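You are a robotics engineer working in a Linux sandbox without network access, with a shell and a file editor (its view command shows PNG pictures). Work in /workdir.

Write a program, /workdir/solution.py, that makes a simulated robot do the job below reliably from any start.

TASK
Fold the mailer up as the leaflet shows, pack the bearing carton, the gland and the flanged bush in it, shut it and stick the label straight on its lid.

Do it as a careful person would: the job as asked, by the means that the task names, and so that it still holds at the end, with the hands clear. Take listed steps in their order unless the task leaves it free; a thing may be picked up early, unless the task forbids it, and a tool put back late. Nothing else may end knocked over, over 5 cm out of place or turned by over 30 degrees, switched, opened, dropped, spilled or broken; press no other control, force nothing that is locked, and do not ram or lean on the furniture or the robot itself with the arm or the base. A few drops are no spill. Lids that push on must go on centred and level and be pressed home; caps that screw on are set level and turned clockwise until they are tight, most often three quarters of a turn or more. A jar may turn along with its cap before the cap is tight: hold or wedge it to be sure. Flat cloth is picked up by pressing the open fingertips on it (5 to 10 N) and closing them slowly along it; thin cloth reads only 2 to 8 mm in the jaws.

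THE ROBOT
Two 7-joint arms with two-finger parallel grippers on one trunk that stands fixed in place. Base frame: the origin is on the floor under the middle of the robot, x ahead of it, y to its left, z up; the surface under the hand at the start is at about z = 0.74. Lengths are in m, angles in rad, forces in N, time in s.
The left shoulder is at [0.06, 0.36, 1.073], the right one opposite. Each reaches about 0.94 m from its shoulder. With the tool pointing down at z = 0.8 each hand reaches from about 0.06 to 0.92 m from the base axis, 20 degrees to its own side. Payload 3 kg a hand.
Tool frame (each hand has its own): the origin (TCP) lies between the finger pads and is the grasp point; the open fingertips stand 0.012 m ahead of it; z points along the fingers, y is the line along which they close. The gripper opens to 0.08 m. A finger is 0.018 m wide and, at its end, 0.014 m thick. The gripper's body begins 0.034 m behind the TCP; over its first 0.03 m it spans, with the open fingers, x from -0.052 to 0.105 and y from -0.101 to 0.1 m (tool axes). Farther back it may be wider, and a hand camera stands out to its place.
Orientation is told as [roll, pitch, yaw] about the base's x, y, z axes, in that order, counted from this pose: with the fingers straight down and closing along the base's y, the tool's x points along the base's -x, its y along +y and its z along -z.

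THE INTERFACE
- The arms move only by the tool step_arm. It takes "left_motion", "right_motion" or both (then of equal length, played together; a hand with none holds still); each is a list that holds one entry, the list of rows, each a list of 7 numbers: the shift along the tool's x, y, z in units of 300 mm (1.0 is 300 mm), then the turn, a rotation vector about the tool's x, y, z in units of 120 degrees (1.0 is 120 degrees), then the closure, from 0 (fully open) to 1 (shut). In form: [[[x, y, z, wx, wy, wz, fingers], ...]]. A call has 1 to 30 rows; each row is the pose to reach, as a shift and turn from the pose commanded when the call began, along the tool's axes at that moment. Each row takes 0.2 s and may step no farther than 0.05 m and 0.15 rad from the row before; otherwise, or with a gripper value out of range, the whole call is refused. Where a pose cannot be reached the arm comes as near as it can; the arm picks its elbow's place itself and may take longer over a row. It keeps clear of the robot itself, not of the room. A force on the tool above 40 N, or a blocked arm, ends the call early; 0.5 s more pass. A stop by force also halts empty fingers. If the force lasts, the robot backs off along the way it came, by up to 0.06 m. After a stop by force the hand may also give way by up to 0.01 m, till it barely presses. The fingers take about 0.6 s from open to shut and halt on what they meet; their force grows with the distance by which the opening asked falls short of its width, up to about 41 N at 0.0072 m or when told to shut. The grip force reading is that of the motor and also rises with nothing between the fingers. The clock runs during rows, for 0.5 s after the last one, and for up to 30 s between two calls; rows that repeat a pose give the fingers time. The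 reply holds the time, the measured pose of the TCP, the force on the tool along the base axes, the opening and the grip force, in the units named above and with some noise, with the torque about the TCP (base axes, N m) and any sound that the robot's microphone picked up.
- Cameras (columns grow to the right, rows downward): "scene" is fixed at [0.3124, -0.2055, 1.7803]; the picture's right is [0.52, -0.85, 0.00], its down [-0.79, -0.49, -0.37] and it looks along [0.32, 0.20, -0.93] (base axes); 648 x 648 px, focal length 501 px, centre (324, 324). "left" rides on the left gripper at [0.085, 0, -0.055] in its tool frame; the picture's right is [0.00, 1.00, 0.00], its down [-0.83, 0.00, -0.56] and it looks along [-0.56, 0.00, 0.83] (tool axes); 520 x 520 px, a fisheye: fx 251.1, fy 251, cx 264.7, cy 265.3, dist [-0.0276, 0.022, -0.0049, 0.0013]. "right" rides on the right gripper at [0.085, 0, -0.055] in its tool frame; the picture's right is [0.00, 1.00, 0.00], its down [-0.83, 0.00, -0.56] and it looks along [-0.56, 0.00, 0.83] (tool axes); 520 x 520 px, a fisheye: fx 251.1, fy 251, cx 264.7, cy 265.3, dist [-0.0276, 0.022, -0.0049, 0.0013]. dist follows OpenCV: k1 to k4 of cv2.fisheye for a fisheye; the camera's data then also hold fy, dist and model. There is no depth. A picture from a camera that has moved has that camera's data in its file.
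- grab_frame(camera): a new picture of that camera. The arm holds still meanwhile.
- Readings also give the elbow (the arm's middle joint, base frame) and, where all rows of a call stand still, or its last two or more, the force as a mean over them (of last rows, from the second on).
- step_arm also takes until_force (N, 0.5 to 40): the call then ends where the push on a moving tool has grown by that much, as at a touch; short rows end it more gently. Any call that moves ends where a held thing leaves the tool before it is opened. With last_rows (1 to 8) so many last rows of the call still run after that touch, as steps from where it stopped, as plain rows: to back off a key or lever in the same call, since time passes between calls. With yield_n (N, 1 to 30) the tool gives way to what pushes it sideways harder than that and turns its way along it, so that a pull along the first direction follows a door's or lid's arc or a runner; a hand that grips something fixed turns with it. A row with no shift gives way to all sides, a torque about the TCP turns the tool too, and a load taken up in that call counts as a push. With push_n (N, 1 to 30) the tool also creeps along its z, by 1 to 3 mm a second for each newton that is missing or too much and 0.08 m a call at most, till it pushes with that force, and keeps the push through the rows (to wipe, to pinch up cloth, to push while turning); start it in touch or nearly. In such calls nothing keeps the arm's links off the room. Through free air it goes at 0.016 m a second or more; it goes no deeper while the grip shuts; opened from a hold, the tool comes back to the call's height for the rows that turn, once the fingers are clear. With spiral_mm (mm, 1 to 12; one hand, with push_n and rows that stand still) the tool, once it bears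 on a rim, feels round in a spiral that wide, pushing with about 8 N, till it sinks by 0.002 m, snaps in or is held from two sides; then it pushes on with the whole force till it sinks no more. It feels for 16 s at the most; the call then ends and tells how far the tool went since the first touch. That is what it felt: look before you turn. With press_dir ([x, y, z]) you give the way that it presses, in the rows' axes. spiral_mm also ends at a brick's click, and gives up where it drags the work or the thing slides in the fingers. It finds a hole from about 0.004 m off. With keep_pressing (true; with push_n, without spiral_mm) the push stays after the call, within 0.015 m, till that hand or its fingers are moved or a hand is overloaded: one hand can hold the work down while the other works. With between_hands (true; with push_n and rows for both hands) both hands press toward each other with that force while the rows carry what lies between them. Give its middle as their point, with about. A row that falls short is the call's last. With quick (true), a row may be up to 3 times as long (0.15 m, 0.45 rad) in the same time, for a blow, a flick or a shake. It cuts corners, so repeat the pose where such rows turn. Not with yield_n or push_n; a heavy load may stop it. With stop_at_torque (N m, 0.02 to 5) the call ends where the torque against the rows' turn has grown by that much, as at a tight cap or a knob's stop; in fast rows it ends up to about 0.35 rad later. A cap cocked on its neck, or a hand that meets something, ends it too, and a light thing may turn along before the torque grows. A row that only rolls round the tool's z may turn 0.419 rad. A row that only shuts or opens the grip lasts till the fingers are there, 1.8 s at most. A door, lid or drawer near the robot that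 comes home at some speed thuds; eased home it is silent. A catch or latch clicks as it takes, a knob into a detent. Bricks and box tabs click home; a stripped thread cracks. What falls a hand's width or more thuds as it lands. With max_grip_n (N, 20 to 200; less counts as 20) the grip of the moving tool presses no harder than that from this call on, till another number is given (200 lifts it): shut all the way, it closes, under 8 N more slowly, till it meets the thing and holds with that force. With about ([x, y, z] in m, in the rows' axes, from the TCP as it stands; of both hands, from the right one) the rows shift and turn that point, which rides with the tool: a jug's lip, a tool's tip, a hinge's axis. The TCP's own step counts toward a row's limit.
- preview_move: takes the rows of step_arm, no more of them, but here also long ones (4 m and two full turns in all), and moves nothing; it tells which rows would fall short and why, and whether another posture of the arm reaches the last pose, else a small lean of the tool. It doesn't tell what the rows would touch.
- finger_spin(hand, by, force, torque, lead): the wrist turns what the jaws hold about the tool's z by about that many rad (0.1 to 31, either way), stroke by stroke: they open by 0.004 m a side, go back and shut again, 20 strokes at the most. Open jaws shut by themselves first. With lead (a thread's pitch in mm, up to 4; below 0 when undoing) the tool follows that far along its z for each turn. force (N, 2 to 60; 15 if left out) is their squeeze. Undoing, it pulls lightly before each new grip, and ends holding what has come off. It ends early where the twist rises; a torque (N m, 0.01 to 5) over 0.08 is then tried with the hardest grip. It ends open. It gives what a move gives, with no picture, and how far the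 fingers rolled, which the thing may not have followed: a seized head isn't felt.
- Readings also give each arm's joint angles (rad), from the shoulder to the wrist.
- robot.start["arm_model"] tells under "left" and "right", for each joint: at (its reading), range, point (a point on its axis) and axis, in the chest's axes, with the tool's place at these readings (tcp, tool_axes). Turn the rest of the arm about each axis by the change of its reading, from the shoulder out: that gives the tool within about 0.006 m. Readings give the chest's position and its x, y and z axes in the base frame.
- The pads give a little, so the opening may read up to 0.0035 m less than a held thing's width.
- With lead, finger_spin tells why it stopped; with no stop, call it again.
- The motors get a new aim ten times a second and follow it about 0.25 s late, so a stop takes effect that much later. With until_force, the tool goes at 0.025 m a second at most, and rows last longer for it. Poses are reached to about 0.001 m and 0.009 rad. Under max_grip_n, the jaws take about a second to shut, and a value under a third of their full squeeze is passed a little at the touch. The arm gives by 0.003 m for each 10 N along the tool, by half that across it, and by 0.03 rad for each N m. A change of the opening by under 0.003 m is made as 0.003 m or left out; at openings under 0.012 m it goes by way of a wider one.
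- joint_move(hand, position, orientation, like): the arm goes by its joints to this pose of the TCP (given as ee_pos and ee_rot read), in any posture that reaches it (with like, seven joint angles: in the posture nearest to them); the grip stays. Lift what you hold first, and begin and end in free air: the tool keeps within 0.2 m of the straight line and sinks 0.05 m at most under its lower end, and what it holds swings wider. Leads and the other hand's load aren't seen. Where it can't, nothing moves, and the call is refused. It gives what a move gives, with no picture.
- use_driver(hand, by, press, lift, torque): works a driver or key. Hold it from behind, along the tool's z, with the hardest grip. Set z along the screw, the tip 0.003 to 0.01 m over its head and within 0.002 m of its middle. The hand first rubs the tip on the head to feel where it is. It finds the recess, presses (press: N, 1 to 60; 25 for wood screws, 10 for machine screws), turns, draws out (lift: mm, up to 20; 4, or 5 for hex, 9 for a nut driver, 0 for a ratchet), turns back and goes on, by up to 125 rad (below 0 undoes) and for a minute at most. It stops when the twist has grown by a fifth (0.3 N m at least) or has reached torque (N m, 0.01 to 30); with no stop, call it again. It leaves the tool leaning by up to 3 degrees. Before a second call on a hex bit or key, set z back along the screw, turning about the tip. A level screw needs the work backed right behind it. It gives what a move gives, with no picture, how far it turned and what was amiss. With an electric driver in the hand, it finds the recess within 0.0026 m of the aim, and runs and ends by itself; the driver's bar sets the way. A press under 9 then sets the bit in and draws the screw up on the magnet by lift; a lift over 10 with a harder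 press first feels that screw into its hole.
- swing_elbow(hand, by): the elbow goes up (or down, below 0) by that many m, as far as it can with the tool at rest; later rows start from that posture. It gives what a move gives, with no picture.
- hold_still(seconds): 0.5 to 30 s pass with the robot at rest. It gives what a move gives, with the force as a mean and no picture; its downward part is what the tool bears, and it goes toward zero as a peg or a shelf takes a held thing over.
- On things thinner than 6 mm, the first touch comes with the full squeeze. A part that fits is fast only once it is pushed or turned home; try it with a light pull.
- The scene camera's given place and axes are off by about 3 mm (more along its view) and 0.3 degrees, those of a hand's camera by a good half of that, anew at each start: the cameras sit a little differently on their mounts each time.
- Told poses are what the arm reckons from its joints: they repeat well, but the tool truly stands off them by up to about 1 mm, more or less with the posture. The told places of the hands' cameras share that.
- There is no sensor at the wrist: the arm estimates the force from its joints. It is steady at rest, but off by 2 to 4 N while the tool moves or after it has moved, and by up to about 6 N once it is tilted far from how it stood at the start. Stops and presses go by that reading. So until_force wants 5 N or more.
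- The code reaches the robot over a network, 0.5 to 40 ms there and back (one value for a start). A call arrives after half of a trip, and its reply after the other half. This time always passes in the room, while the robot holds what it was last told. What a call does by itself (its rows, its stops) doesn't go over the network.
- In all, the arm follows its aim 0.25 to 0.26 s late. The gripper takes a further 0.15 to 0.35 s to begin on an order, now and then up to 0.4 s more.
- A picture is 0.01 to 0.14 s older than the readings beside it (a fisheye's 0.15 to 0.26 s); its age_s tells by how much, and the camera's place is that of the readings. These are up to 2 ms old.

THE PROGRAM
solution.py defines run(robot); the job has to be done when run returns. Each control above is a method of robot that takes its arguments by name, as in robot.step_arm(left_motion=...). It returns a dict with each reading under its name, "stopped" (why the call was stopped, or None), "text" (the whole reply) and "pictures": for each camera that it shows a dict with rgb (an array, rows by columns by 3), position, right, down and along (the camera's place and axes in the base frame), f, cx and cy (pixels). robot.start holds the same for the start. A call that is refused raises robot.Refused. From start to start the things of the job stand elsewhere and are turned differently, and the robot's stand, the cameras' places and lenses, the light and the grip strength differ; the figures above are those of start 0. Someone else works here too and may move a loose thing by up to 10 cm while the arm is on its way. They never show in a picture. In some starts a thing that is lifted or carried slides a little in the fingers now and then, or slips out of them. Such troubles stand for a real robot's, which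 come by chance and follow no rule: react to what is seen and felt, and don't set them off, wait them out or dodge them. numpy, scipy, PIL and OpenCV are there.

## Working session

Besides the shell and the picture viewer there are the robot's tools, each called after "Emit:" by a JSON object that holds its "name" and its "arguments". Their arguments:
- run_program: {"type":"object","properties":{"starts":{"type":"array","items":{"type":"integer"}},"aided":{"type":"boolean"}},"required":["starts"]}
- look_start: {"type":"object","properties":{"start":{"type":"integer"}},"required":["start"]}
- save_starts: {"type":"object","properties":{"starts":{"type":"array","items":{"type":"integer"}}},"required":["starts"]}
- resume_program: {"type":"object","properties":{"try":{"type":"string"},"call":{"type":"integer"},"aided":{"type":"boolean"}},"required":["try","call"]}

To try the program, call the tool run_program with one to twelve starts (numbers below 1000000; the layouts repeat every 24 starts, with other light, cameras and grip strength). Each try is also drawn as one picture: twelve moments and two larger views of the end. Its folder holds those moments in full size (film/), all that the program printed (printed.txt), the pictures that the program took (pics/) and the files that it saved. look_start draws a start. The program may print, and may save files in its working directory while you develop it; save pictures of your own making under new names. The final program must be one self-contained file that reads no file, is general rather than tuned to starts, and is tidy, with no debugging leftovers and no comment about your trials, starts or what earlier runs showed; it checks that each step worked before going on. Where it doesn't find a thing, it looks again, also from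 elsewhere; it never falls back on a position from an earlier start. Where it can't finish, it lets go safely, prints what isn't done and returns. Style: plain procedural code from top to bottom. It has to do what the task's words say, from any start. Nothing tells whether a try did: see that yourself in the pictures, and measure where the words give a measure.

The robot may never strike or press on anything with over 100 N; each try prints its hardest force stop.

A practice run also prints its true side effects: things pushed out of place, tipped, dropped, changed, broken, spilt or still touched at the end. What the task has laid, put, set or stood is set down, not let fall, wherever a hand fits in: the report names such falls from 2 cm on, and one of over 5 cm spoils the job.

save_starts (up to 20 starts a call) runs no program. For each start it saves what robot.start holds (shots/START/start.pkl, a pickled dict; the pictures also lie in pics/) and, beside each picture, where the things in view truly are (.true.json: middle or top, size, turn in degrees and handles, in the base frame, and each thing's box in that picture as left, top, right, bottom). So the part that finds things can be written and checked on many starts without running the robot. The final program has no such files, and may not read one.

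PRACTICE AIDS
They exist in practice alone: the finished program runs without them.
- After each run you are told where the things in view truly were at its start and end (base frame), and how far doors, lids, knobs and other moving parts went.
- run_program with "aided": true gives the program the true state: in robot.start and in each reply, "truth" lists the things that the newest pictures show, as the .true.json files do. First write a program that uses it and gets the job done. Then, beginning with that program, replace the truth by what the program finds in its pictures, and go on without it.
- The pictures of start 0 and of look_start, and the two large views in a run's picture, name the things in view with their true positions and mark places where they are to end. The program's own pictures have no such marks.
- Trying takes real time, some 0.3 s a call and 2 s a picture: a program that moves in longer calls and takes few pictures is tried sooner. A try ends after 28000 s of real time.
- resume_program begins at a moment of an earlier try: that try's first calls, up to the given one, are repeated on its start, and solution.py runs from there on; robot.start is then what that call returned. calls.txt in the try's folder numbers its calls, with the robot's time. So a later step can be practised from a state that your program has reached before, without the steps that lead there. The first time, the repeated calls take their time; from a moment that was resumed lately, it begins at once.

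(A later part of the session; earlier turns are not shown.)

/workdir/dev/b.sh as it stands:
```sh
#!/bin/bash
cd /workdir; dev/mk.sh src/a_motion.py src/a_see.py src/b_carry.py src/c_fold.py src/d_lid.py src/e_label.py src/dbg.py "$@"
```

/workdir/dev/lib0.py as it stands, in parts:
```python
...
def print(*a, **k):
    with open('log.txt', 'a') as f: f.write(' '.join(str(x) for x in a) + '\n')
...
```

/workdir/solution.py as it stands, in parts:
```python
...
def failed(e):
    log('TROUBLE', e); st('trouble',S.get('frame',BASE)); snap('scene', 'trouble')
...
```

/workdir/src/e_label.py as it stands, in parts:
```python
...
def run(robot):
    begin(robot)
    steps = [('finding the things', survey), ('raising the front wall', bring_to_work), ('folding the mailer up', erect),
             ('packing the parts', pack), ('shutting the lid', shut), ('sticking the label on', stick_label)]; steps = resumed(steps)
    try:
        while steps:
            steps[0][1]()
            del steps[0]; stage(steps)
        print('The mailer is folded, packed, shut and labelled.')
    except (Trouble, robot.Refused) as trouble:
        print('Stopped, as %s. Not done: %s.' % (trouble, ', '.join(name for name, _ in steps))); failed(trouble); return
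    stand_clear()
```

```bash
cd /workdir; cat src/c_fold.py; cat dev/brief.sh; cat dev/log.sh; cat dev/mk.sh
```

```text
# ---------------------------------------------------------------- folding

WALL_HINGE, WALL_HEIGHT = 59.0, 64.5
EAR_HINGE, EAR_LENGTH = 94.9, 55.0
SIDE_HINGE = 98.3
PINCH_X, PINCH_ROLL = 76.0, 10.0
PINCH_FORCE = 32
LIFT_DEPTH = 17.0
CLAMP_RADIUS = 34.0


def outward(hand):
    return 90 - 90 * SIDE[hand]


def front_pose(frame, hand, point, tilt, roll, gap, offset=(0, 0, 0), twist=0.0):
    """A hand whose fingers close across the front wall: tilted toward the robot, and rolled to its own side.

    The offset (mm: outward, toward the lid, along the fingers) names the place in the hand that lies at the point.
    """
    lean = turn(UP, frame[2] + twist) @ turn((1, 0, 0), tilt) @ turn((0, 1, 0), roll * SIDE[hand])
    return place(frame, point) - lean @ (np.multiply(offset, (SIDE[hand], 1, -1))) / 1000, lean @ turn(UP, outward(hand) + 180) @ DOWN_POSE, gap


def front_point(hand, angle, radius, outside=0.0):
    return (SIDE[hand] * PINCH_X, -WALL_HINGE - radius * cos(angle) - outside * sin(angle), MID + radius * sin(angle) - outside * cos(angle))


def pinch_pose(frame, hand, angle=90, radius=52, gap=0, roll=PINCH_ROLL):
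    return front_pose(frame, hand, front_point(hand, angle, radius), 90 - angle, roll, gap)


def tipped(frame, holder, angle, waypoint):
    """A waypoint that goes along when the mailer is tipped about the floor's edge on the holding hand's side."""
    pivot = place(frame, (SIDE[holder] * SIDE_HINGE, 0, 0))
    tip = turn(heading(frame[2] + 90), SIDE[holder] * angle)
    return pivot + tip @ (waypoint[0] - pivot), tip @ waypoint[1], waypoint[2]


def floor_pose(frame, z):
    return tip_pose(frame, (-50, 20, z), 180, 180, 18, -HALF_FINGER)


def raise_front_wall(frame, hand):
    """The other hand holds the floor down. A finger lifts the front wall where it overhangs the table, takes it and stands it upright."""
    def pushing(angle, tilt, beyond=-0.5, gap=80, back=0):
        return front_pose(frame, hand, front_point(hand, angle, WALL_HEIGHT + beyond, MID), tilt, 0, gap, (0, -gap / 2, TIP - LIFT_DEPTH + back))

    def pinching(angle):
        return pinch_pose(frame, hand, angle, WALL_HEIGHT + TIP - LIFT_DEPTH, roll=0)
    holder = OTHER[hand]
    start = {holder: floor_pose(frame, 18), hand: pushing(0, 17, 5, back=38)}
    travel_both({key: raised(pose, 70) for key, pose in start.items()}, 120)
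    check(not has_moved(*HANDS), 'the mailer has moved')
    move_both({key: [pose] for key, pose in start.items()})
    move_both({holder: [floor_pose(frame, 6)], hand: [pushing(0, 17, 4, back=22)]}, step=6)
    move_both({holder: [floor_pose(frame, -3)], hand: [pushing(0, 17, 3.5)]}, step=2.5); st('beside', frame)
    move(hand, pushing(0, 17, -1), step=2)
    move(hand, pushing(8, 24, -1), pushing(16, 32, -1), pushing(26, 40), step=4, swing=3)
    move(hand, *[pushing(angle, min(40, 90 - angle)) for angle in (34, 42, 50, 55)], step=6)
    move(hand, *[pushing(55, 35, gap=gap) for gap in (68, 56, 44, 32, 20, 8)], *[pinching(55)] * 3, max_grip_n=200); st('pinched', frame)
    check(holds_card(hand), 'the front wall was not caught')
    travel(holder, look_pose(S['work'], holder), 130)
    move(hand, *[pinching(angle) for angle in (62, 70, 80, 90)], step=6); st('upright', frame)


def take_front_wall(hand, radius=52, angle=90):
    """Pinches the front wall, unless the hand has it already. A wall that has sprung back is stood up again."""
    for tries in range(3):
        if holds_card(hand):
            return
        if tries:
            back_off(hand)
            look(hand, {}, {'front wall': 55})
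        frame, now = S['frame'], angle if angle_of('front wall') > 80 else angle_of('front wall')
        travel(hand, pinch_pose(frame, hand, now, 90, 30), 120)
        if not (play({hand: [pinch_pose(frame, hand, now, radius + 6, 30)]}, step=12) or play({hand: [pinch_pose(frame, hand, now, radius, 30)]}, step=2)):
            grip(hand, 0, 3, max_grip_n=PINCH_FORCE)
            move(hand, *[pinch_pose(frame, hand, between, radius) for between in np.linspace(now, angle, 3)[1:]], step=6); st('taken', frame)
            S['folds']['front wall'] = 90
    check(holds_card(hand), 'the front wall is not in the fingers')


def leave_front_wall(hand):
    let_go(hand, 30)
    move(hand, pinch_pose(S['frame'], hand, 90, 120, 30))


def bring_to_work():
    """Slides the blank to the table's edge, raises its front wall there, and draws it back by that wall to where it is folded."""
    S['work'] = work_frame()
    for _ in range(3):
        bring_to_edge()
        attempt(raise_front_wall, S['frame'], 'right')
        if holds_card('right'):
            break
        travel_both({hand: look_pose(S['frame'], hand) for hand in HANDS}, 200)
        see_mailer(HANDS, {}, {'front wall': 25})
    check(holds_card('right'), 'the front wall could not be raised')
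    radius = WALL_HEIGHT + TIP - LIFT_DEPTH + 0.5
    for _ in range(3):
        take_front_wall('right', radius)
        move('right', *[pinch_pose(frame, 'right', radius=radius, roll=0) for frame in way_to_work(S['frame'])], step=20); st('drawn', S['work'])
        S['frame'] = S['work']
        look('left', {'front wall': 90}, {'front wall': 55})
        if holds_card('right') and apart(S['frame'], S['work']) < 25:
            return
    raise Trouble('the mailer could not be drawn back from the edge')


def fold_front_ear(frame, hand):
    """The shut fingers sweep the upright front wall's ear round, nearly onto the wall; it springs back to square."""
    side = SIDE[hand]

    def sweep(angle, z=40):
        ahead = MID + 9.3 * abs(sin(angle)) + 17 * abs(cos(angle))
        point = (side * (EAR_HINGE + 38 * cos(angle) + ahead * sin(angle)), -WALL_HINGE + 38 * sin(angle) - ahead * cos(angle), z)
        return tip_pose(frame, point, outward(hand), outward(hand), 20)
    travel(hand, sweep(-15, 75), 100)
    move(hand, sweep(-15), *[sweep(angle) for angle in range(0, 166, 15)], sweep(172), sweep(176), sweep(176), step=14); st('swept', frame)
    move(hand, *[sweep(angle) for angle in (160, 140, 120, 100, 80)], sweep(80, 90), step=20); st('rest', frame)


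def back_ear_pose(frame, hand, angle, lean, under=0.0, radius=EAR_LENGTH):
    """The shut fingers' inner side touches the flat back wall's ear at a radius, with the tips `under` mm beyond that."""
    reach = radius * cos(angle) + MID * sin(angle) - under * sin(lean)
    z = MID + radius * sin(angle) - MID * cos(angle) - under * cos(lean)
    return tip_pose(frame, (SIDE[hand] * (EAR_HINGE + reach), 84, z), outward(hand), outward(hand), lean, HALF_FINGER)


def fold_back_ear(frame, hand):
    """The other hand tips the blank so that the fingers get under the back ear, and they fold it right over."""
    holder = OTHER[hand]
    hold = S['aim'][holder]

    def ear(tip, *pose):
        return tipped(frame, holder, tip, back_ear_pose(frame, hand, *pose))

    def holding(tip):
        return raised(tipped(frame, holder, tip, hold), 0 if angle_of(holder + ' front ear') else EAR_LENGTH * sin(tip))
    travel(hand, ear(8, 0, 33, 0, EAR_LENGTH + 30), 100)
    move(holder, holding(8), swing=3); st('tipped', frame)
    move(hand, ear(8, 0, 33, 17, EAR_LENGTH + 12), ear(8, 0, 33, 17, EAR_LENGTH + 1), step=8)
    steps = [(8, 8, 33, 16), (8, 18, 33, 14), (8, 28, 33, 12), (6, 38, 31, 11), (3, 50, 28, 11), (0, 62, 20, 11)]
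    move_both({hand: [ear(*step) for step in steps], holder: [holding(step[0]) for step in steps]}, step=8); st('ear up', frame)
    over = [ear(0, angle, 0, 0, EAR_LENGTH - 11) for angle in (90, 105, 120, 135, 150, 162, 171, 176, 176)]
    move(hand, ear(0, 76, 10, 11), *over, step=12); st('over', frame)
    move(hand, *over[4::-1], ear(0, 80, 0, -30), step=20); st('rest', frame)


def raise_back_wall(frame, hand):
    """The hand swings the back wall up by its standing ear, and the blank gives a little under the pull.

    The other hand then leans the front wall in, so that its body presses the other back ear down and keeps the back wall up.
    """
    holder, start = OTHER[hand], angle_of('back wall')

    def holding(angle, gap=0):
        hinge = WALL_HINGE - np.interp(angle, (start, start + (68 - start) * 0.3, 68, 96), (0, 11, 13, 2))
        point = (SIDE[hand] * EAR_HINGE, hinge + 41 * cos(angle) - 47 * sin(angle), MID + 41 * sin(angle) + 47 * cos(angle))
        return tip_pose(frame, point, -90, -90, np.interp(angle, (68, 96), (-12, 15)), gap=gap, depth=TIP)
    move(holder, pinch_pose(frame, holder, 78, CLAMP_RADIUS), swing=4)
    travel(hand, raised(holding(start, 44), 35), 110)
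    move(hand, holding(start, 44), step=12)
    grip(hand, 0, 3, max_grip_n=20); st('ear held', frame)
    check(holds_card(hand), 'the back ear is not in the fingers')
    move(hand, *[holding(angle) for angle in (*np.arange(start + 4, 96, 4), 96, 96, 92, 89)], step=6); st('back up' + walls(frame), frame)
    clamp = [pinch_pose(frame, holder, angle, CLAMP_RADIUS) for angle in (88, 94.5)]
    move(holder, *clamp, raised(clamp[-1], -5), step=2, swing=1.5); st('clamped' + walls(frame), frame)
    let_go(hand, 30)
    move(hand, raised(S['aim'][hand], 70)); st('off' + walls(frame), frame)


def side_point(outer, top, inner, radius):
    """A point (outward, up) on the underside of a side's inner wall, for the angles of the side's three creases."""
    angle = outer + top + inner
    return (SIDE_HINGE + 65 * cos(outer) + 6.7 * cos(outer + top) + radius * cos(angle) + MID * sin(angle),
            MID + 65 * sin(outer) + 6.7 * sin(outer + top) + radius * sin(angle) - MID * cos(angle))


def side_pose(frame, hand, point, lean, gap, back, depth=0.0):
    return tip_pose(frame, (SIDE[hand] * point[0], -5, point[1]), -90, outward(hand), lean, back, gap, depth)


def raise_side(frame, hand):
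    """The other hand tips the mailer so that a finger gets under the side, and it creases the outer wall upright."""
    holder = OTHER[hand]
    hold = S['aim'][holder]

    def pushing(tip, outer, flex, radius=61):
        lean = np.clip(72 - outer, -8, 38) + tip * 0.5
        return tipped(frame, holder, tip, side_pose(frame, hand, side_point(outer, flex, flex, radius), lean, 80, -40, 19))
    travel(hand, pushing(7, 0, 0, 85), 130)
    move(holder, tipped(frame, holder, 7, hold), swing=3); st('tipped', frame)
    move(hand, pushing(7, 0, 0, 63), step=8); st('under', frame)
    steps = [(7, 2, 2), (4, 6, 6), (0, 14, 8)]
    move_both({hand: [pushing(*step) for step in steps], holder: [tipped(frame, holder, step[0], hold) for step in steps]}, step=7); st('level', frame)
    move(hand, *[pushing(0, outer, 8) for outer in (22, 30, 40, 50, 60, 70, 77, 84)], step=11); st('raised', frame)
    move(hand, *[pushing(0, outer, 2) for outer in (70, 55, 40)], side_pose(frame, hand, (235, 160), 20, 80, -40), step=18); st('rest', frame)


def loosen_clamp(frame, hand):
    """The clamping fingers open a little, so that the front wall leans out of the way of the side's top."""
    move(hand, *[(*raised(S['aim'][hand], -2)[:2], 8)] * 4, step=2); st('loose' + walls(frame), frame)


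def rolling_pose(frame, hand, angle):
    """The inner finger's back, and then its pad, on the inner wall that has been rolled over by this angle in all."""
    top = min(angle - 98, 98)
    lean = np.interp(angle, (185, 245), (15, -4))
    point = side_point(90, top, angle - 90 - top, np.interp(angle, (110, 140, 205, 240), (40, 18, 18, 46)))
    gap = 40 if angle < 175 else (SIDE_HINGE + 2 - point[0] + max(0, (point[1] - 66) * sin(lean))) / cos(lean)
    return side_pose(frame, hand, point, lean, gap, gap / 2 + (THICK_FINGER if angle < 180 - lean else 0))


def squeezing_pose(frame, hand, inner, z, gap=None):
    """The inner fingertip low on the inner wall, the outer finger's root on the outer wall's top."""
    width = max(11, (SIDE_HINGE + MID - inner) * cos(7) + (67 - z) * sin(7))
    return side_pose(frame, hand, (inner, z), -7, width if gap is None else gap, width / 2)


def roll_side(frame, hand):
    """The fingers roll the inner wall over the ears, draw its tabs to their slots, and the palm presses them in till they click."""
    def upright(outer):
        return raised(side_pose(frame, hand, side_point(outer, 4, 4, 61), 15, 40, 20 + THICK_FINGER), -20)

    def palm(z):
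        return side_pose(frame, hand, (95.5, z - TIP), 0, 24, 0)
    move(hand, *[side_pose(frame, hand, (218, z), 20, 40, 20 + THICK_FINGER) for z in (140, 140, 140, 140, 140, 80)], step=30)
    move(hand, *[upright(outer) for outer in (45, 55, 65, 75, 85, 90)], step=12); st('up', frame)
    move(hand, *[rolling_pose(frame, hand, angle) for angle in (110, 125, 140, 160, 170)], step=8); st('a170' + tab(hand) + walls(frame), frame)
    way = [rolling_pose(frame, hand, angle) for angle in (180, 190, 200, 215, 230, 240, 247)]
    for _ in range(4):
        drawing = [(79, 22), (82, 22), (85, 22.5), (88, 23), (91, 23), (92, 23, 8), (92, 23, 5), (92, 23, 0), (92, 23, 0)]
        move(hand, *way, *[squeezing_pose(frame, hand, *at) for at in drawing], step=7, max_grip_n=40); st('closed' + tab(hand) + walls(frame), frame)
        move(hand, *[squeezing_pose(frame, hand, 92, z, 0) for z in (23, 23, 15, 15, 15, 22.5)], step=2, max_grip_n=20); st('pushed' + tab(hand) + walls(frame), frame)
        move(hand, *[palm(z) for z in (35, 35, 35, 35, 26, 26, 26, 38)], step=2); st('palm' + tab(hand) + walls(frame), frame)
        if clicks():
            move(hand, raised(S['aim'][hand], 80)); st('off', frame)
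            return
        way = []
    raise Trouble('the tabs of the %s side did not click' % hand)


def fold_ears(hand, radius):
    front, back = {hand + ' front ear': 88}, {hand + ' back ear': 88}
    look(hand)
    for _ in range(3):
        take_front_wall(OTHER[hand], radius)
        for ear, step in ((' front ear', fold_front_ear), (' back ear', fold_back_ear)):
            if not angle_of(hand + ear):
                attempt(step, S['frame'], hand)
        look(hand, {**front, **back}, front, back, {}, shift=(0, 110, 0))
        if angle_of(hand + ' front ear') and angle_of(hand + ' back ear'):
            return
    raise Trouble('the %s ears did not fold' % hand)


def fold_back_wall():
    for _ in range(3):
        take_front_wall('right', CLAMP_RADIUS)
        attempt(raise_back_wall, S['frame'], 'left')
        look('left', *[{'back wall': angle} for angle in (88, 65, 45, 25, 0)])
        if angle_of('back wall') > 78:
            return
        check(angle_of('back wall') < 60, 'the back wall stuck halfway')
    raise Trouble('the back wall did not stay up')


def side_angles(hand, *angles):
    return dict(zip((hand + ' outer wall', hand + ' wall top', hand + ' inner wall'), angles))


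def fold_side(hand):
    for _ in range(3):
        attempt(raise_side, S['frame'], hand)
        look(hand, side_angles(hand, 42, 2, 2), side_angles(hand, 20, 2, 2), {})
        if angle_of(hand + ' outer wall') > 25:
            break
    else:
        raise Trouble('the %s side did not rise' % hand)
    if hand == 'left':
        loosen_clamp(S['frame'], 'right')
    roll_side(S['frame'], hand)
    look(hand, side_angles(hand, 90, 90, 90))


def erect():
    """Folds the blank up to an open box. One hand holds the front wall all the time."""
    take_front_wall('left')
    leave_front_wall('right')
    fold_ears('right', 52)
    take_front_wall('right', CLAMP_RADIUS)
    leave_front_wall('left')
    fold_ears('left', CLAMP_RADIUS)
    fold_back_wall()
    fold_side('left')
    take_front_wall('left', 45, 87.5)
    leave_front_wall('right')
    look('right')
    fold_side('right')
    leave_front_wall('left')
#!/bin/bash
cd /workdir; dev/log.sh ${1:-1} ${2:-190} | grep -E "^(Sat|Sun|runs|STOP|TROUBLE|ATTEMPT|trouble|edge|hold|palm|off fw|label pr|on lid|parts|tipped.*tilt[0-5]|upright)|VISION OFF|moved [0-9][0-9]|thud|crack" | sed -E 's/ F\([-0-9 ]*\) g/ g/g; s/\(the readings.*\[\]//' | awk '/^parts/{p=$0;next} /^runs/{if(p)print p;p=""} {print} END{if(p)print p}'
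#!/bin/bash
cd /workdir; date; for d in $(ls -d runs/* | tail -${1:-1}); do echo $d; python3 - $d ${2:-210} <<'PY'
import sys,re,os
d=sys.argv[1]; w=int(sys.argv[2])
calls=[(float(l.split()[1]),int(l.split()[0])) for l in open(d+'/calls.txt') if l[:1].isdigit() and 'grab' not in l]
if os.path.exists(d+'/log.txt'):
  for l in open(d+'/log.txt'):
    m=re.search(r' t(\d+\.?\d*) ',l)
    if m and calls:
        t=float(m[1]); c=min(calls,key=lambda c:(abs(c[0]-t),-c[1]))[1]; l=l.replace(m[0],' #%d '%c)
    print(l.rstrip()[:w])
PY
done
#!/bin/bash
cd /workdir; cat "$@" > solution.py; python3 -m py_compile solution.py
```

```bash
cd /workdir; dev/b.sh; echo ok
```

```text
ok
```

Emit:
{"name": "resume_program", "arguments": {"try": "100_start24", "call": 223, "aided": true}}

```text
start 24: the program ran to its end; ended at 519 s after 91 calls; force stops 0; side effects: none; picture: runs/101_start24/film.png
truly, at the start (base frame, m): mailer middle [0.538, -0.005, 0.741], turned -115.0 degrees; bearing carton middle [0.711, 0.175, 0.748], turned 6.0 degrees; mailer inside top [0.542, -0.007, 0.743], turned -115.0 degrees; gland middle [0.427, 0.275, 0.748], turned -87.0 degrees; flanged bush middle [0.621, 0.316, 0.749], turned 151.0 degrees; label middle [0.665, -0.417, 0.815], turned -54.0 degrees; mailer left front ear middle [0.508, 0.143, 0.741], turned to -0.0 degrees (shut 90.0, open 0.0); mailer left inner wall middle [0.623, 0.178, 0.741], turned to 0.0 degrees (shut 90.0, open 0.0); mailer left wall top middle [0.609, 0.146, 0.741], turned to 0.0 degrees (shut 90.0, open 0.0); mailer left outer wall middle [0.594, 0.114, 0.741], turned to -0.0 degrees (shut 90.0, open 0.0); mailer right back ear middle [0.569, -0.153, 0.741], turned to 0.0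 degrees (shut 90.0, open 0.0); mailer right lid wing middle [0.657, -0.183, 0.741], turned to 0.0 degrees (shut 90.0, open 0.0); mailer front wall middle [0.456, 0.033, 0.741], turned to 0.0 degrees (shut 90.0, open 0.0); mailer back wall middle [0.622, -0.044, 0.741], turned to -0.0 degrees (shut 90.0, open 0.0); mailer right outer wall middle [0.483, -0.124, 0.741], turned to -0.0 degrees (shut 90.0, open 0.0); mailer lid middle [0.703, -0.081, 0.741], turned to -0.0 degrees (shut 90.0, open 0.0)
truly, at the end (base frame, m): label middle [0.493, 0.094, 0.806], turned -90.0 degrees; mailer left wall top middle [0.487, 0.192, 0.807], turned to 84.3 degrees (shut 90.0, open 0.0); label feeder middle [0.7, -0.392, 0.777], turned -54.0 degrees; mailer left outer wall middle [0.487, 0.196, 0.774], turned to 89.6 degrees (shut 90.0, open 0.0); mailer left inner wall middle [0.487, 0.188, 0.775], turned to 95.1 degrees (shut 90.0, open 0.0); mailer left lid wing middle [0.488, 0.184, 0.78], turned to 90.8 degrees (shut 90.0, open 0.0); mailer lid middle [0.488, 0.097, 0.804], turned to 91.5 degrees (shut 90.0, open 0.0); mailer front wall middle [0.428, 0.097, 0.774], turned to 89.4 degrees (shut 90.0, open 0.0); mailer tuck flap middle [0.431, 0.097, 0.773], turned to 88.1 degrees (shut 90.0, open 0.0); mailer back wall middle [0.546, 0.097, 0.774], turned to 90.8 degrees (shut 90.0, open 0.0)
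truly, parts that move: mailer left front ear turns from 90 (shut) to 0 (open) degrees: -0 at the start, -0 to 168 on the way, 89.5 at the end; mailer left inner wall turns from 90 (shut) to 0 (open) degrees: 0 at the start, 0 to 111 on the way, 95.1 at the end; mailer left wall top turns from 90 (shut) to 0 (open) degrees: 0 at the start, 0 to 84.4 on the way, 84.3 at the end; mailer left outer wall turns from 90 (shut) to 0 (open) degrees: -0 at the start, -0 to 90.4 on the way, 89.6 at the end; mailer right back ear turns from 90 (shut) to 0 (open) degrees: 0 at the start, 0 to 172 on the way, 89.5 at the end; mailer right lid wing turns from 90 (shut) to 0 (open) degrees: 0 at the start, 0 to 172 on the way, 103.2 at the end; mailer front wall turns from 90 (shut) to 0 (open) degrees: 0 at the start, 0 to 92.3 on the way, 89.4 at the end; mailer back wall turns from 90 (shut) to 0 (open) degrees: -0 at the start, -0 to 91.2 on the way, 90.8 at the end
The mailer is folded, packed, shut and labelled.
```

```bash
cd /workdir; dev/log.sh 1 170 | tail -42
```

```text
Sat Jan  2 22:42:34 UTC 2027
runs/101_start24
v01 r #225 fit 1 err(0.2 0.1 0.4) moved 1.5 lwt=90/84 liw=90/95
taken #231 L(-75.5 -60.7 50.8) F(-0 1 -0) g3.0 R(240.0 -24.7 231.4) F(0 1 -2) g79.9 M(-0.5 -0.6 0.0)
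behind #233 L(-75.4 -60.9 50.8) F(1 1 -1) g3.0 R(141.6 109.3 133.0) F(-3 1 -4) g40.0 M(-0.5 -0.5 0.0)
90 #234 L(-76.2 -60.5 50.8) F(-2 0 -0) g3.0 R(102.8 49.2 132.1) F(-2 1 -5) g40.0 M(-1.6 -0.1 0.6)
in #235 L(-76.4 -60.4 50.9) F(-0 2 -1) g3.0 R(75.9 48.5 132.7) F(-2 1 -6) g40.2 M(-2.6 1.0 1.1)
squeezed #236 L(-76.7 -60.6 50.9) F(-2 1 -0) g3.0 R(77.2 58.2 133.1) F(2 -1 -2) g5.1 M(-2.0 0.0 0.4)
behind #240 L(-142.6 108.8 132.6) F(1 -0 -0) g40.0 R(76.2 58.2 133.0) F(-2 0 -4) g4.6 M(-4.9 2.2 -2.0)
90 #241 L(-103.5 48.4 132.4) F(-3 1 0) g40.0 R(77.7 58.5 132.9) F(-0 2 -7) g4.9 M(-3.0 2.3 -1.5)
in #242 L(-77.0 48.5 132.2) F(-2 -1 -1) g40.2 R(76.6 58.2 133.1) F(-2 3 -6) g4.6 M(-5.3 3.2 -2.5)
squeezed #243 L(-76.9 57.1 132.1) F(-2 -1 -1) g5.7 R(76.5 58.2 133.1) F(-3 1 -5) g5.1 M(-2.7 0.2 0.1)
opened #244 L(-76.6 48.7 132.5) F(-1 1 -2) g40.5 R(76.8 58.3 133.1) F(-1 1 -5) g4.6 M(-4.7 2.3 -2.1)
rest #245 L(-144.4 48.5 132.4) F(1 1 -0) g40.2 R(76.4 58.1 133.1) F(-1 1 -5) g4.6 M(-5.3 2.3 -2.6)
behind #246 L(-0.0 133.3 228.4) F(0 1 -1) g75.6 R(76.7 58.4 133.1) F(-2 1 -5) g4.6 M(-5.8 4.0 -3.0)
70 #247 L(-0.2 60.1 188.7) F(-1 8 1) g75.3 R(75.4 56.0 132.8) F(-3 -4 -4) g5.1 M(-4.3 1.7 -0.5)
110 #248 L(0.5 56.8 159.1) F(-0 1 2) g75.9 R(76.3 57.8 132.8) F(-2 1 -5) g4.9 M(-4.5 2.2 -0.9)
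straddled #249 L(-0.2 48.0 162.4) F(0 5 -0) g54.0 R(76.1 57.4 133.1) F(-1 -1 -6) g4.6 M(-5.4 2.2 -1.7)
opened #250 L(-0.1 46.7 162.2) F(-0 2 1) g53.5 R(75.8 48.7 132.6) F(-2 3 -6) g39.7 M(-5.2 1.8 -1.9)
rest #251 L(-0.1 46.6 162.2) F(-1 1 1) g53.5 R(144.7 48.7 132.5) F(-3 1 -5) g39.7 M(-5.2 1.7 -1.9)
STOP stopped in row 5 (left hand): the held thing left the tool; the commanded pose is now the  [] [[2.576, -0.733, -1.998, 2.032, -0.489, 1.169, -0.695], [0.531, 0.44, -
lid 32 #253 L(-0.2 -1.0 140.9) F(-0 4 1) g53.7 R(144.1 48.7 132.4) F(-4 2 -4) g39.7 M(-5.4 1.2 -1.6)
lid 50 #254 L(-0.2 -21.4 118.2) F(-1 1 2) g53.5 R(144.1 48.7 132.6) F(-3 2 -5) g39.7 M(-5.3 1.0 -1.3)
lid 64 #255 L(-0.3 -31.9 97.2) F(-1 1 2) g53.5 R(144.0 48.8 132.5) F(-4 2 -5) g39.7 M(-5.6 1.5 -1.0)
open #256 L(-0.4 -43.0 100.0) F(-1 3 2) g76.1 R(144.1 48.8 132.5) F(-3 2 -5) g39.7 M(-5.6 -2.8 -1.0)
lid 90 #257 L(-0.2 -49.6 79.8) F(-1 -0 3) g79.9 R(144.1 48.7 132.5) F(-4 2 -4) g39.7 M(-5.5 -3.7 -1.0)
pressed #258 L(-0.2 -49.6 77.4) F(0 -0 4) g79.9 R(144.1 48.7 132.5) F(-3 2 -4) g39.7 M(-5.5 -3.7 -1.0)
off #259 L(-0.2 -49.9 159.3) F(-1 0 -3) g79.9 R(144.2 48.8 132.4) F(-4 3 -5) g39.7 M(-5.3 -3.5 -1.0)
v02 lr #262 fit 1/7/87 err(0.1 0.5 -0.0) moved 8.8 lwt=90/84 liw=90/95 lw=95/91 rw=95/103
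parts [('b', 1, -5, 11, 0), ('f', 51, -25, 12, 0)]
== STAGE done, 1 left #262 M(-0.1 -0.5 0.0)
v03 label 1.00 [  0.666  -0.417 -54.373] err(0.2 1.1 -0.4)
share 0.042857144
label taken #281 g0.3 ([500.5, 198.6, 136.0], 36.1, 70, [0.838, 0.913]) 91.1
v05 r #285 fit 1 err(2.3 -0.9 -0.1) moved 0.8 lwt=90/84 liw=90/95 lid=86/91 lw=95/91 rw=95/103
label laid #297 g60.2 ([2.9, 6.0, 66.0], 0.0, 2, [0.805, 0.808]) 91.2
v06 r #307 fit 1 err(0.2 -0.7 0.2) moved 6.3 lwt=90/84 liw=90/95 lid=86/92 lw=95/91 rw=95/103
on lid 1.00 [2.1 5.6 0. ] -0.5
label pressed #311 g79.9 ([3.0, 5.6, 66.0], -0.0, 2, [0.804, 0.808]) 91.5
== STAGE done, 0 left #311 M(-0.2 0.7 -0.2)
```

View /workdir/runs/101_start24/film.png

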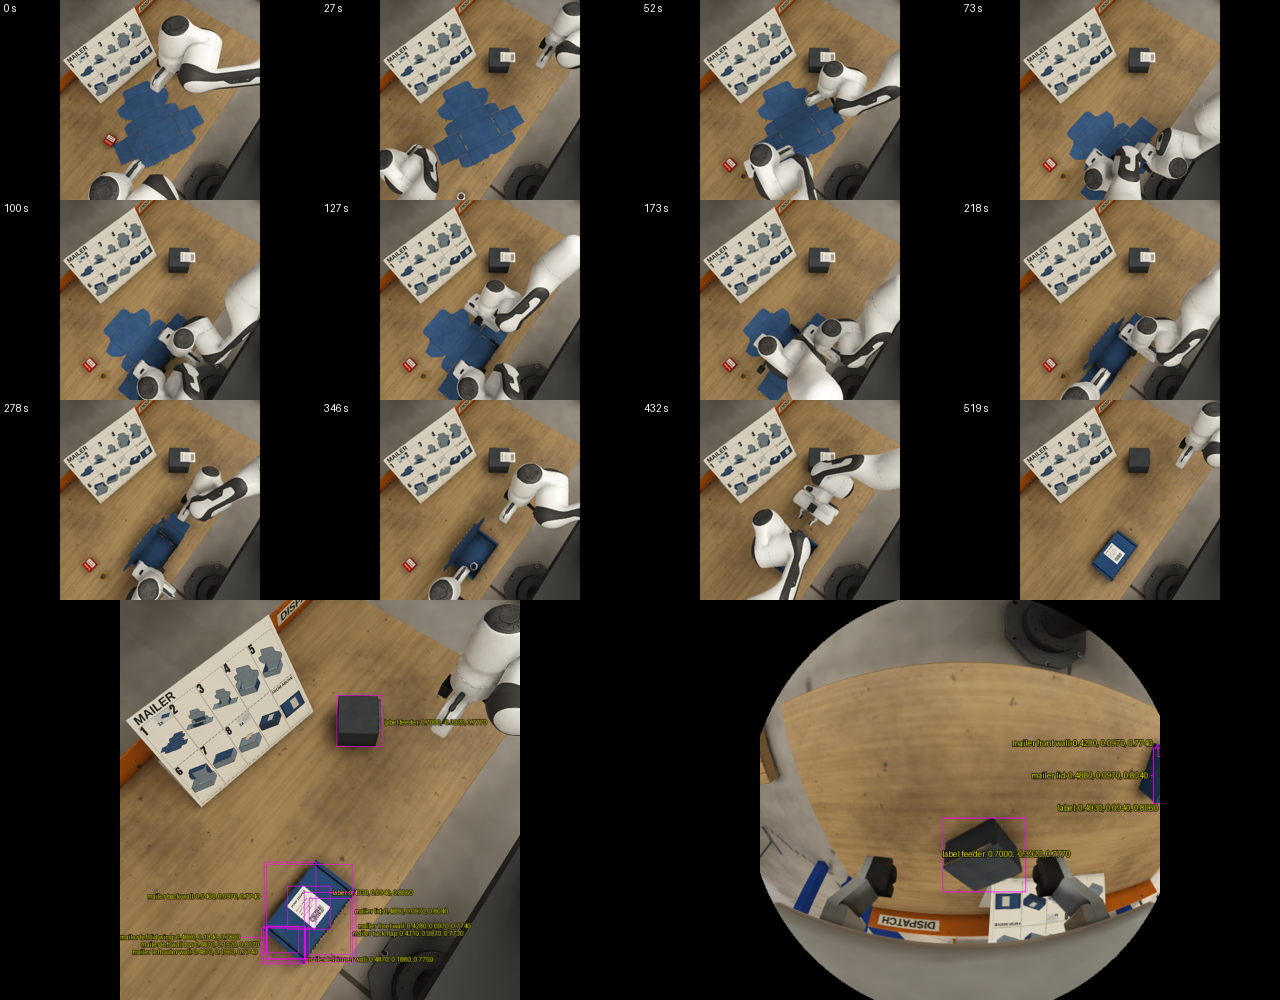

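```bash
cd /workdir; mkdir -p bak/c12; cp src/*.py bak/c12/
cat > dev/strip.py <<'EOF'
import ast,sys,builtins,re
DEBUG={'st','lab','vet','vet_part','vet_label','log','where','keep','stage','failed','report','snap'}
text=''.join(open('/workdir/src/%s.py'%n).read() for n in ('a_motion','a_see','b_carry','c_fold','d_lid','e_label'))
lines=text.split('\n'); cuts=[]
for n in ast.walk(ast.parse(text)):
    if isinstance(n,(ast.Expr,ast.Assign)) and isinstance(n.value,ast.Call) and isinstance(n.value.func,ast.Name) and n.value.func.id in (DEBUG if isinstance(n,ast.Expr) else {'resumed'}):
        assert n.lineno==n.end_lineno; cuts.append((n.lineno-1,n.col_offset,n.end_col_offset))
for i,a,b in sorted(cuts,reverse=True):
    l=lines[i]
    lines[i]=l[:a-2]+l[b:] if l[a-2:a]=='; ' else l[:a]+l[b+2:] if l[b:b+2]=='; ' else None
out='\n'.join(l for l in lines if l is not None)
tree=ast.parse(out)
defined=set(dir(builtins))
for n in ast.walk(tree):
    if isinstance(n,(ast.FunctionDef,ast.ClassDef)): defined.add(n.name)
    elif isinstance(n,ast.arg): defined.add(n.arg)
    elif isinstance(n,ast.Name) and isinstance(n.ctx,ast.Store): defined.add(n.id)
    elif isinstance(n,ast.alias): defined.add(n.asname or n.name)
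    elif isinstance(n,ast.ExceptHandler): defined.add(n.name)
used={n.id for n in ast.walk(tree) if isinstance(n,ast.Name) and isinstance(n.ctx,ast.Load)}
print('undefined',used-defined)
top={n.name for n in tree.body if isinstance(n,ast.FunctionDef)}|{t.id for n in tree.body if isinstance(n,ast.Assign) for t in ast.walk(n.targets[0]) if isinstance(t,ast.Name)}
print('unused',top-used-{'run'})
for f in ast.walk(tree):
    if isinstance(f,ast.FunctionDef):
        st={n.id for n in ast.walk(f) if isinstance(n,ast.Name) and isinstance(n.ctx,ast.Store)}|{a.arg for a in f.args.args}
        ld={n.id for n in ast.walk(f) if isinstance(n,ast.Name) and isinstance(n.ctx,ast.Load)}
        if st-ld-{'_'}: print('unused in',f.name,st-ld-{'_'})
print('semicolons',[i+1 for i,l in enumerate(out.split('\n')) if re.search(r'\); \w',l) and '"""' not in l and '#' not in l])
print(len(out.split('\n')),'lines; longest',max(map(len,out.split('\n'))))
open(sys.argv[1] if len(sys.argv)>1 else '/workdir/solution.py','w').write(out)
EOF
python3 - <<'EOF'
import sys; sys.path.insert(0,'dev'); from ed import *
sub('src/e_label.py',"; failed(trouble); return","; failed(trouble)")
EOF
python3 dev/strip.py dev/final.py; dev/b.sh
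```

```text
undefined set()
unused {'force', 'TUCK_LENGTH'}
unused in at_edge {'y'}
unused in park_part {'reach'}
unused in loosen_clamp {'frame'}
semicolons [1486]
1488 lines; longest 155Traceback (most recent call last):
  File "<stdin>", line 2, in <module>
  File "/workdir/dev/ed.py", line 3, in sub
    s=open(path).read(); assert s.count(old)>=1,(path,old[:60]); assert count==0 or s.count(old)==1,('many',path,old[:60]); open(path,'w').write(s.replace(old,new))
      ~~~~^^^^^^
FileNotFoundError: [Errno 2] No such file or directory: '/workdir/src/src/e_label.py.py'
```

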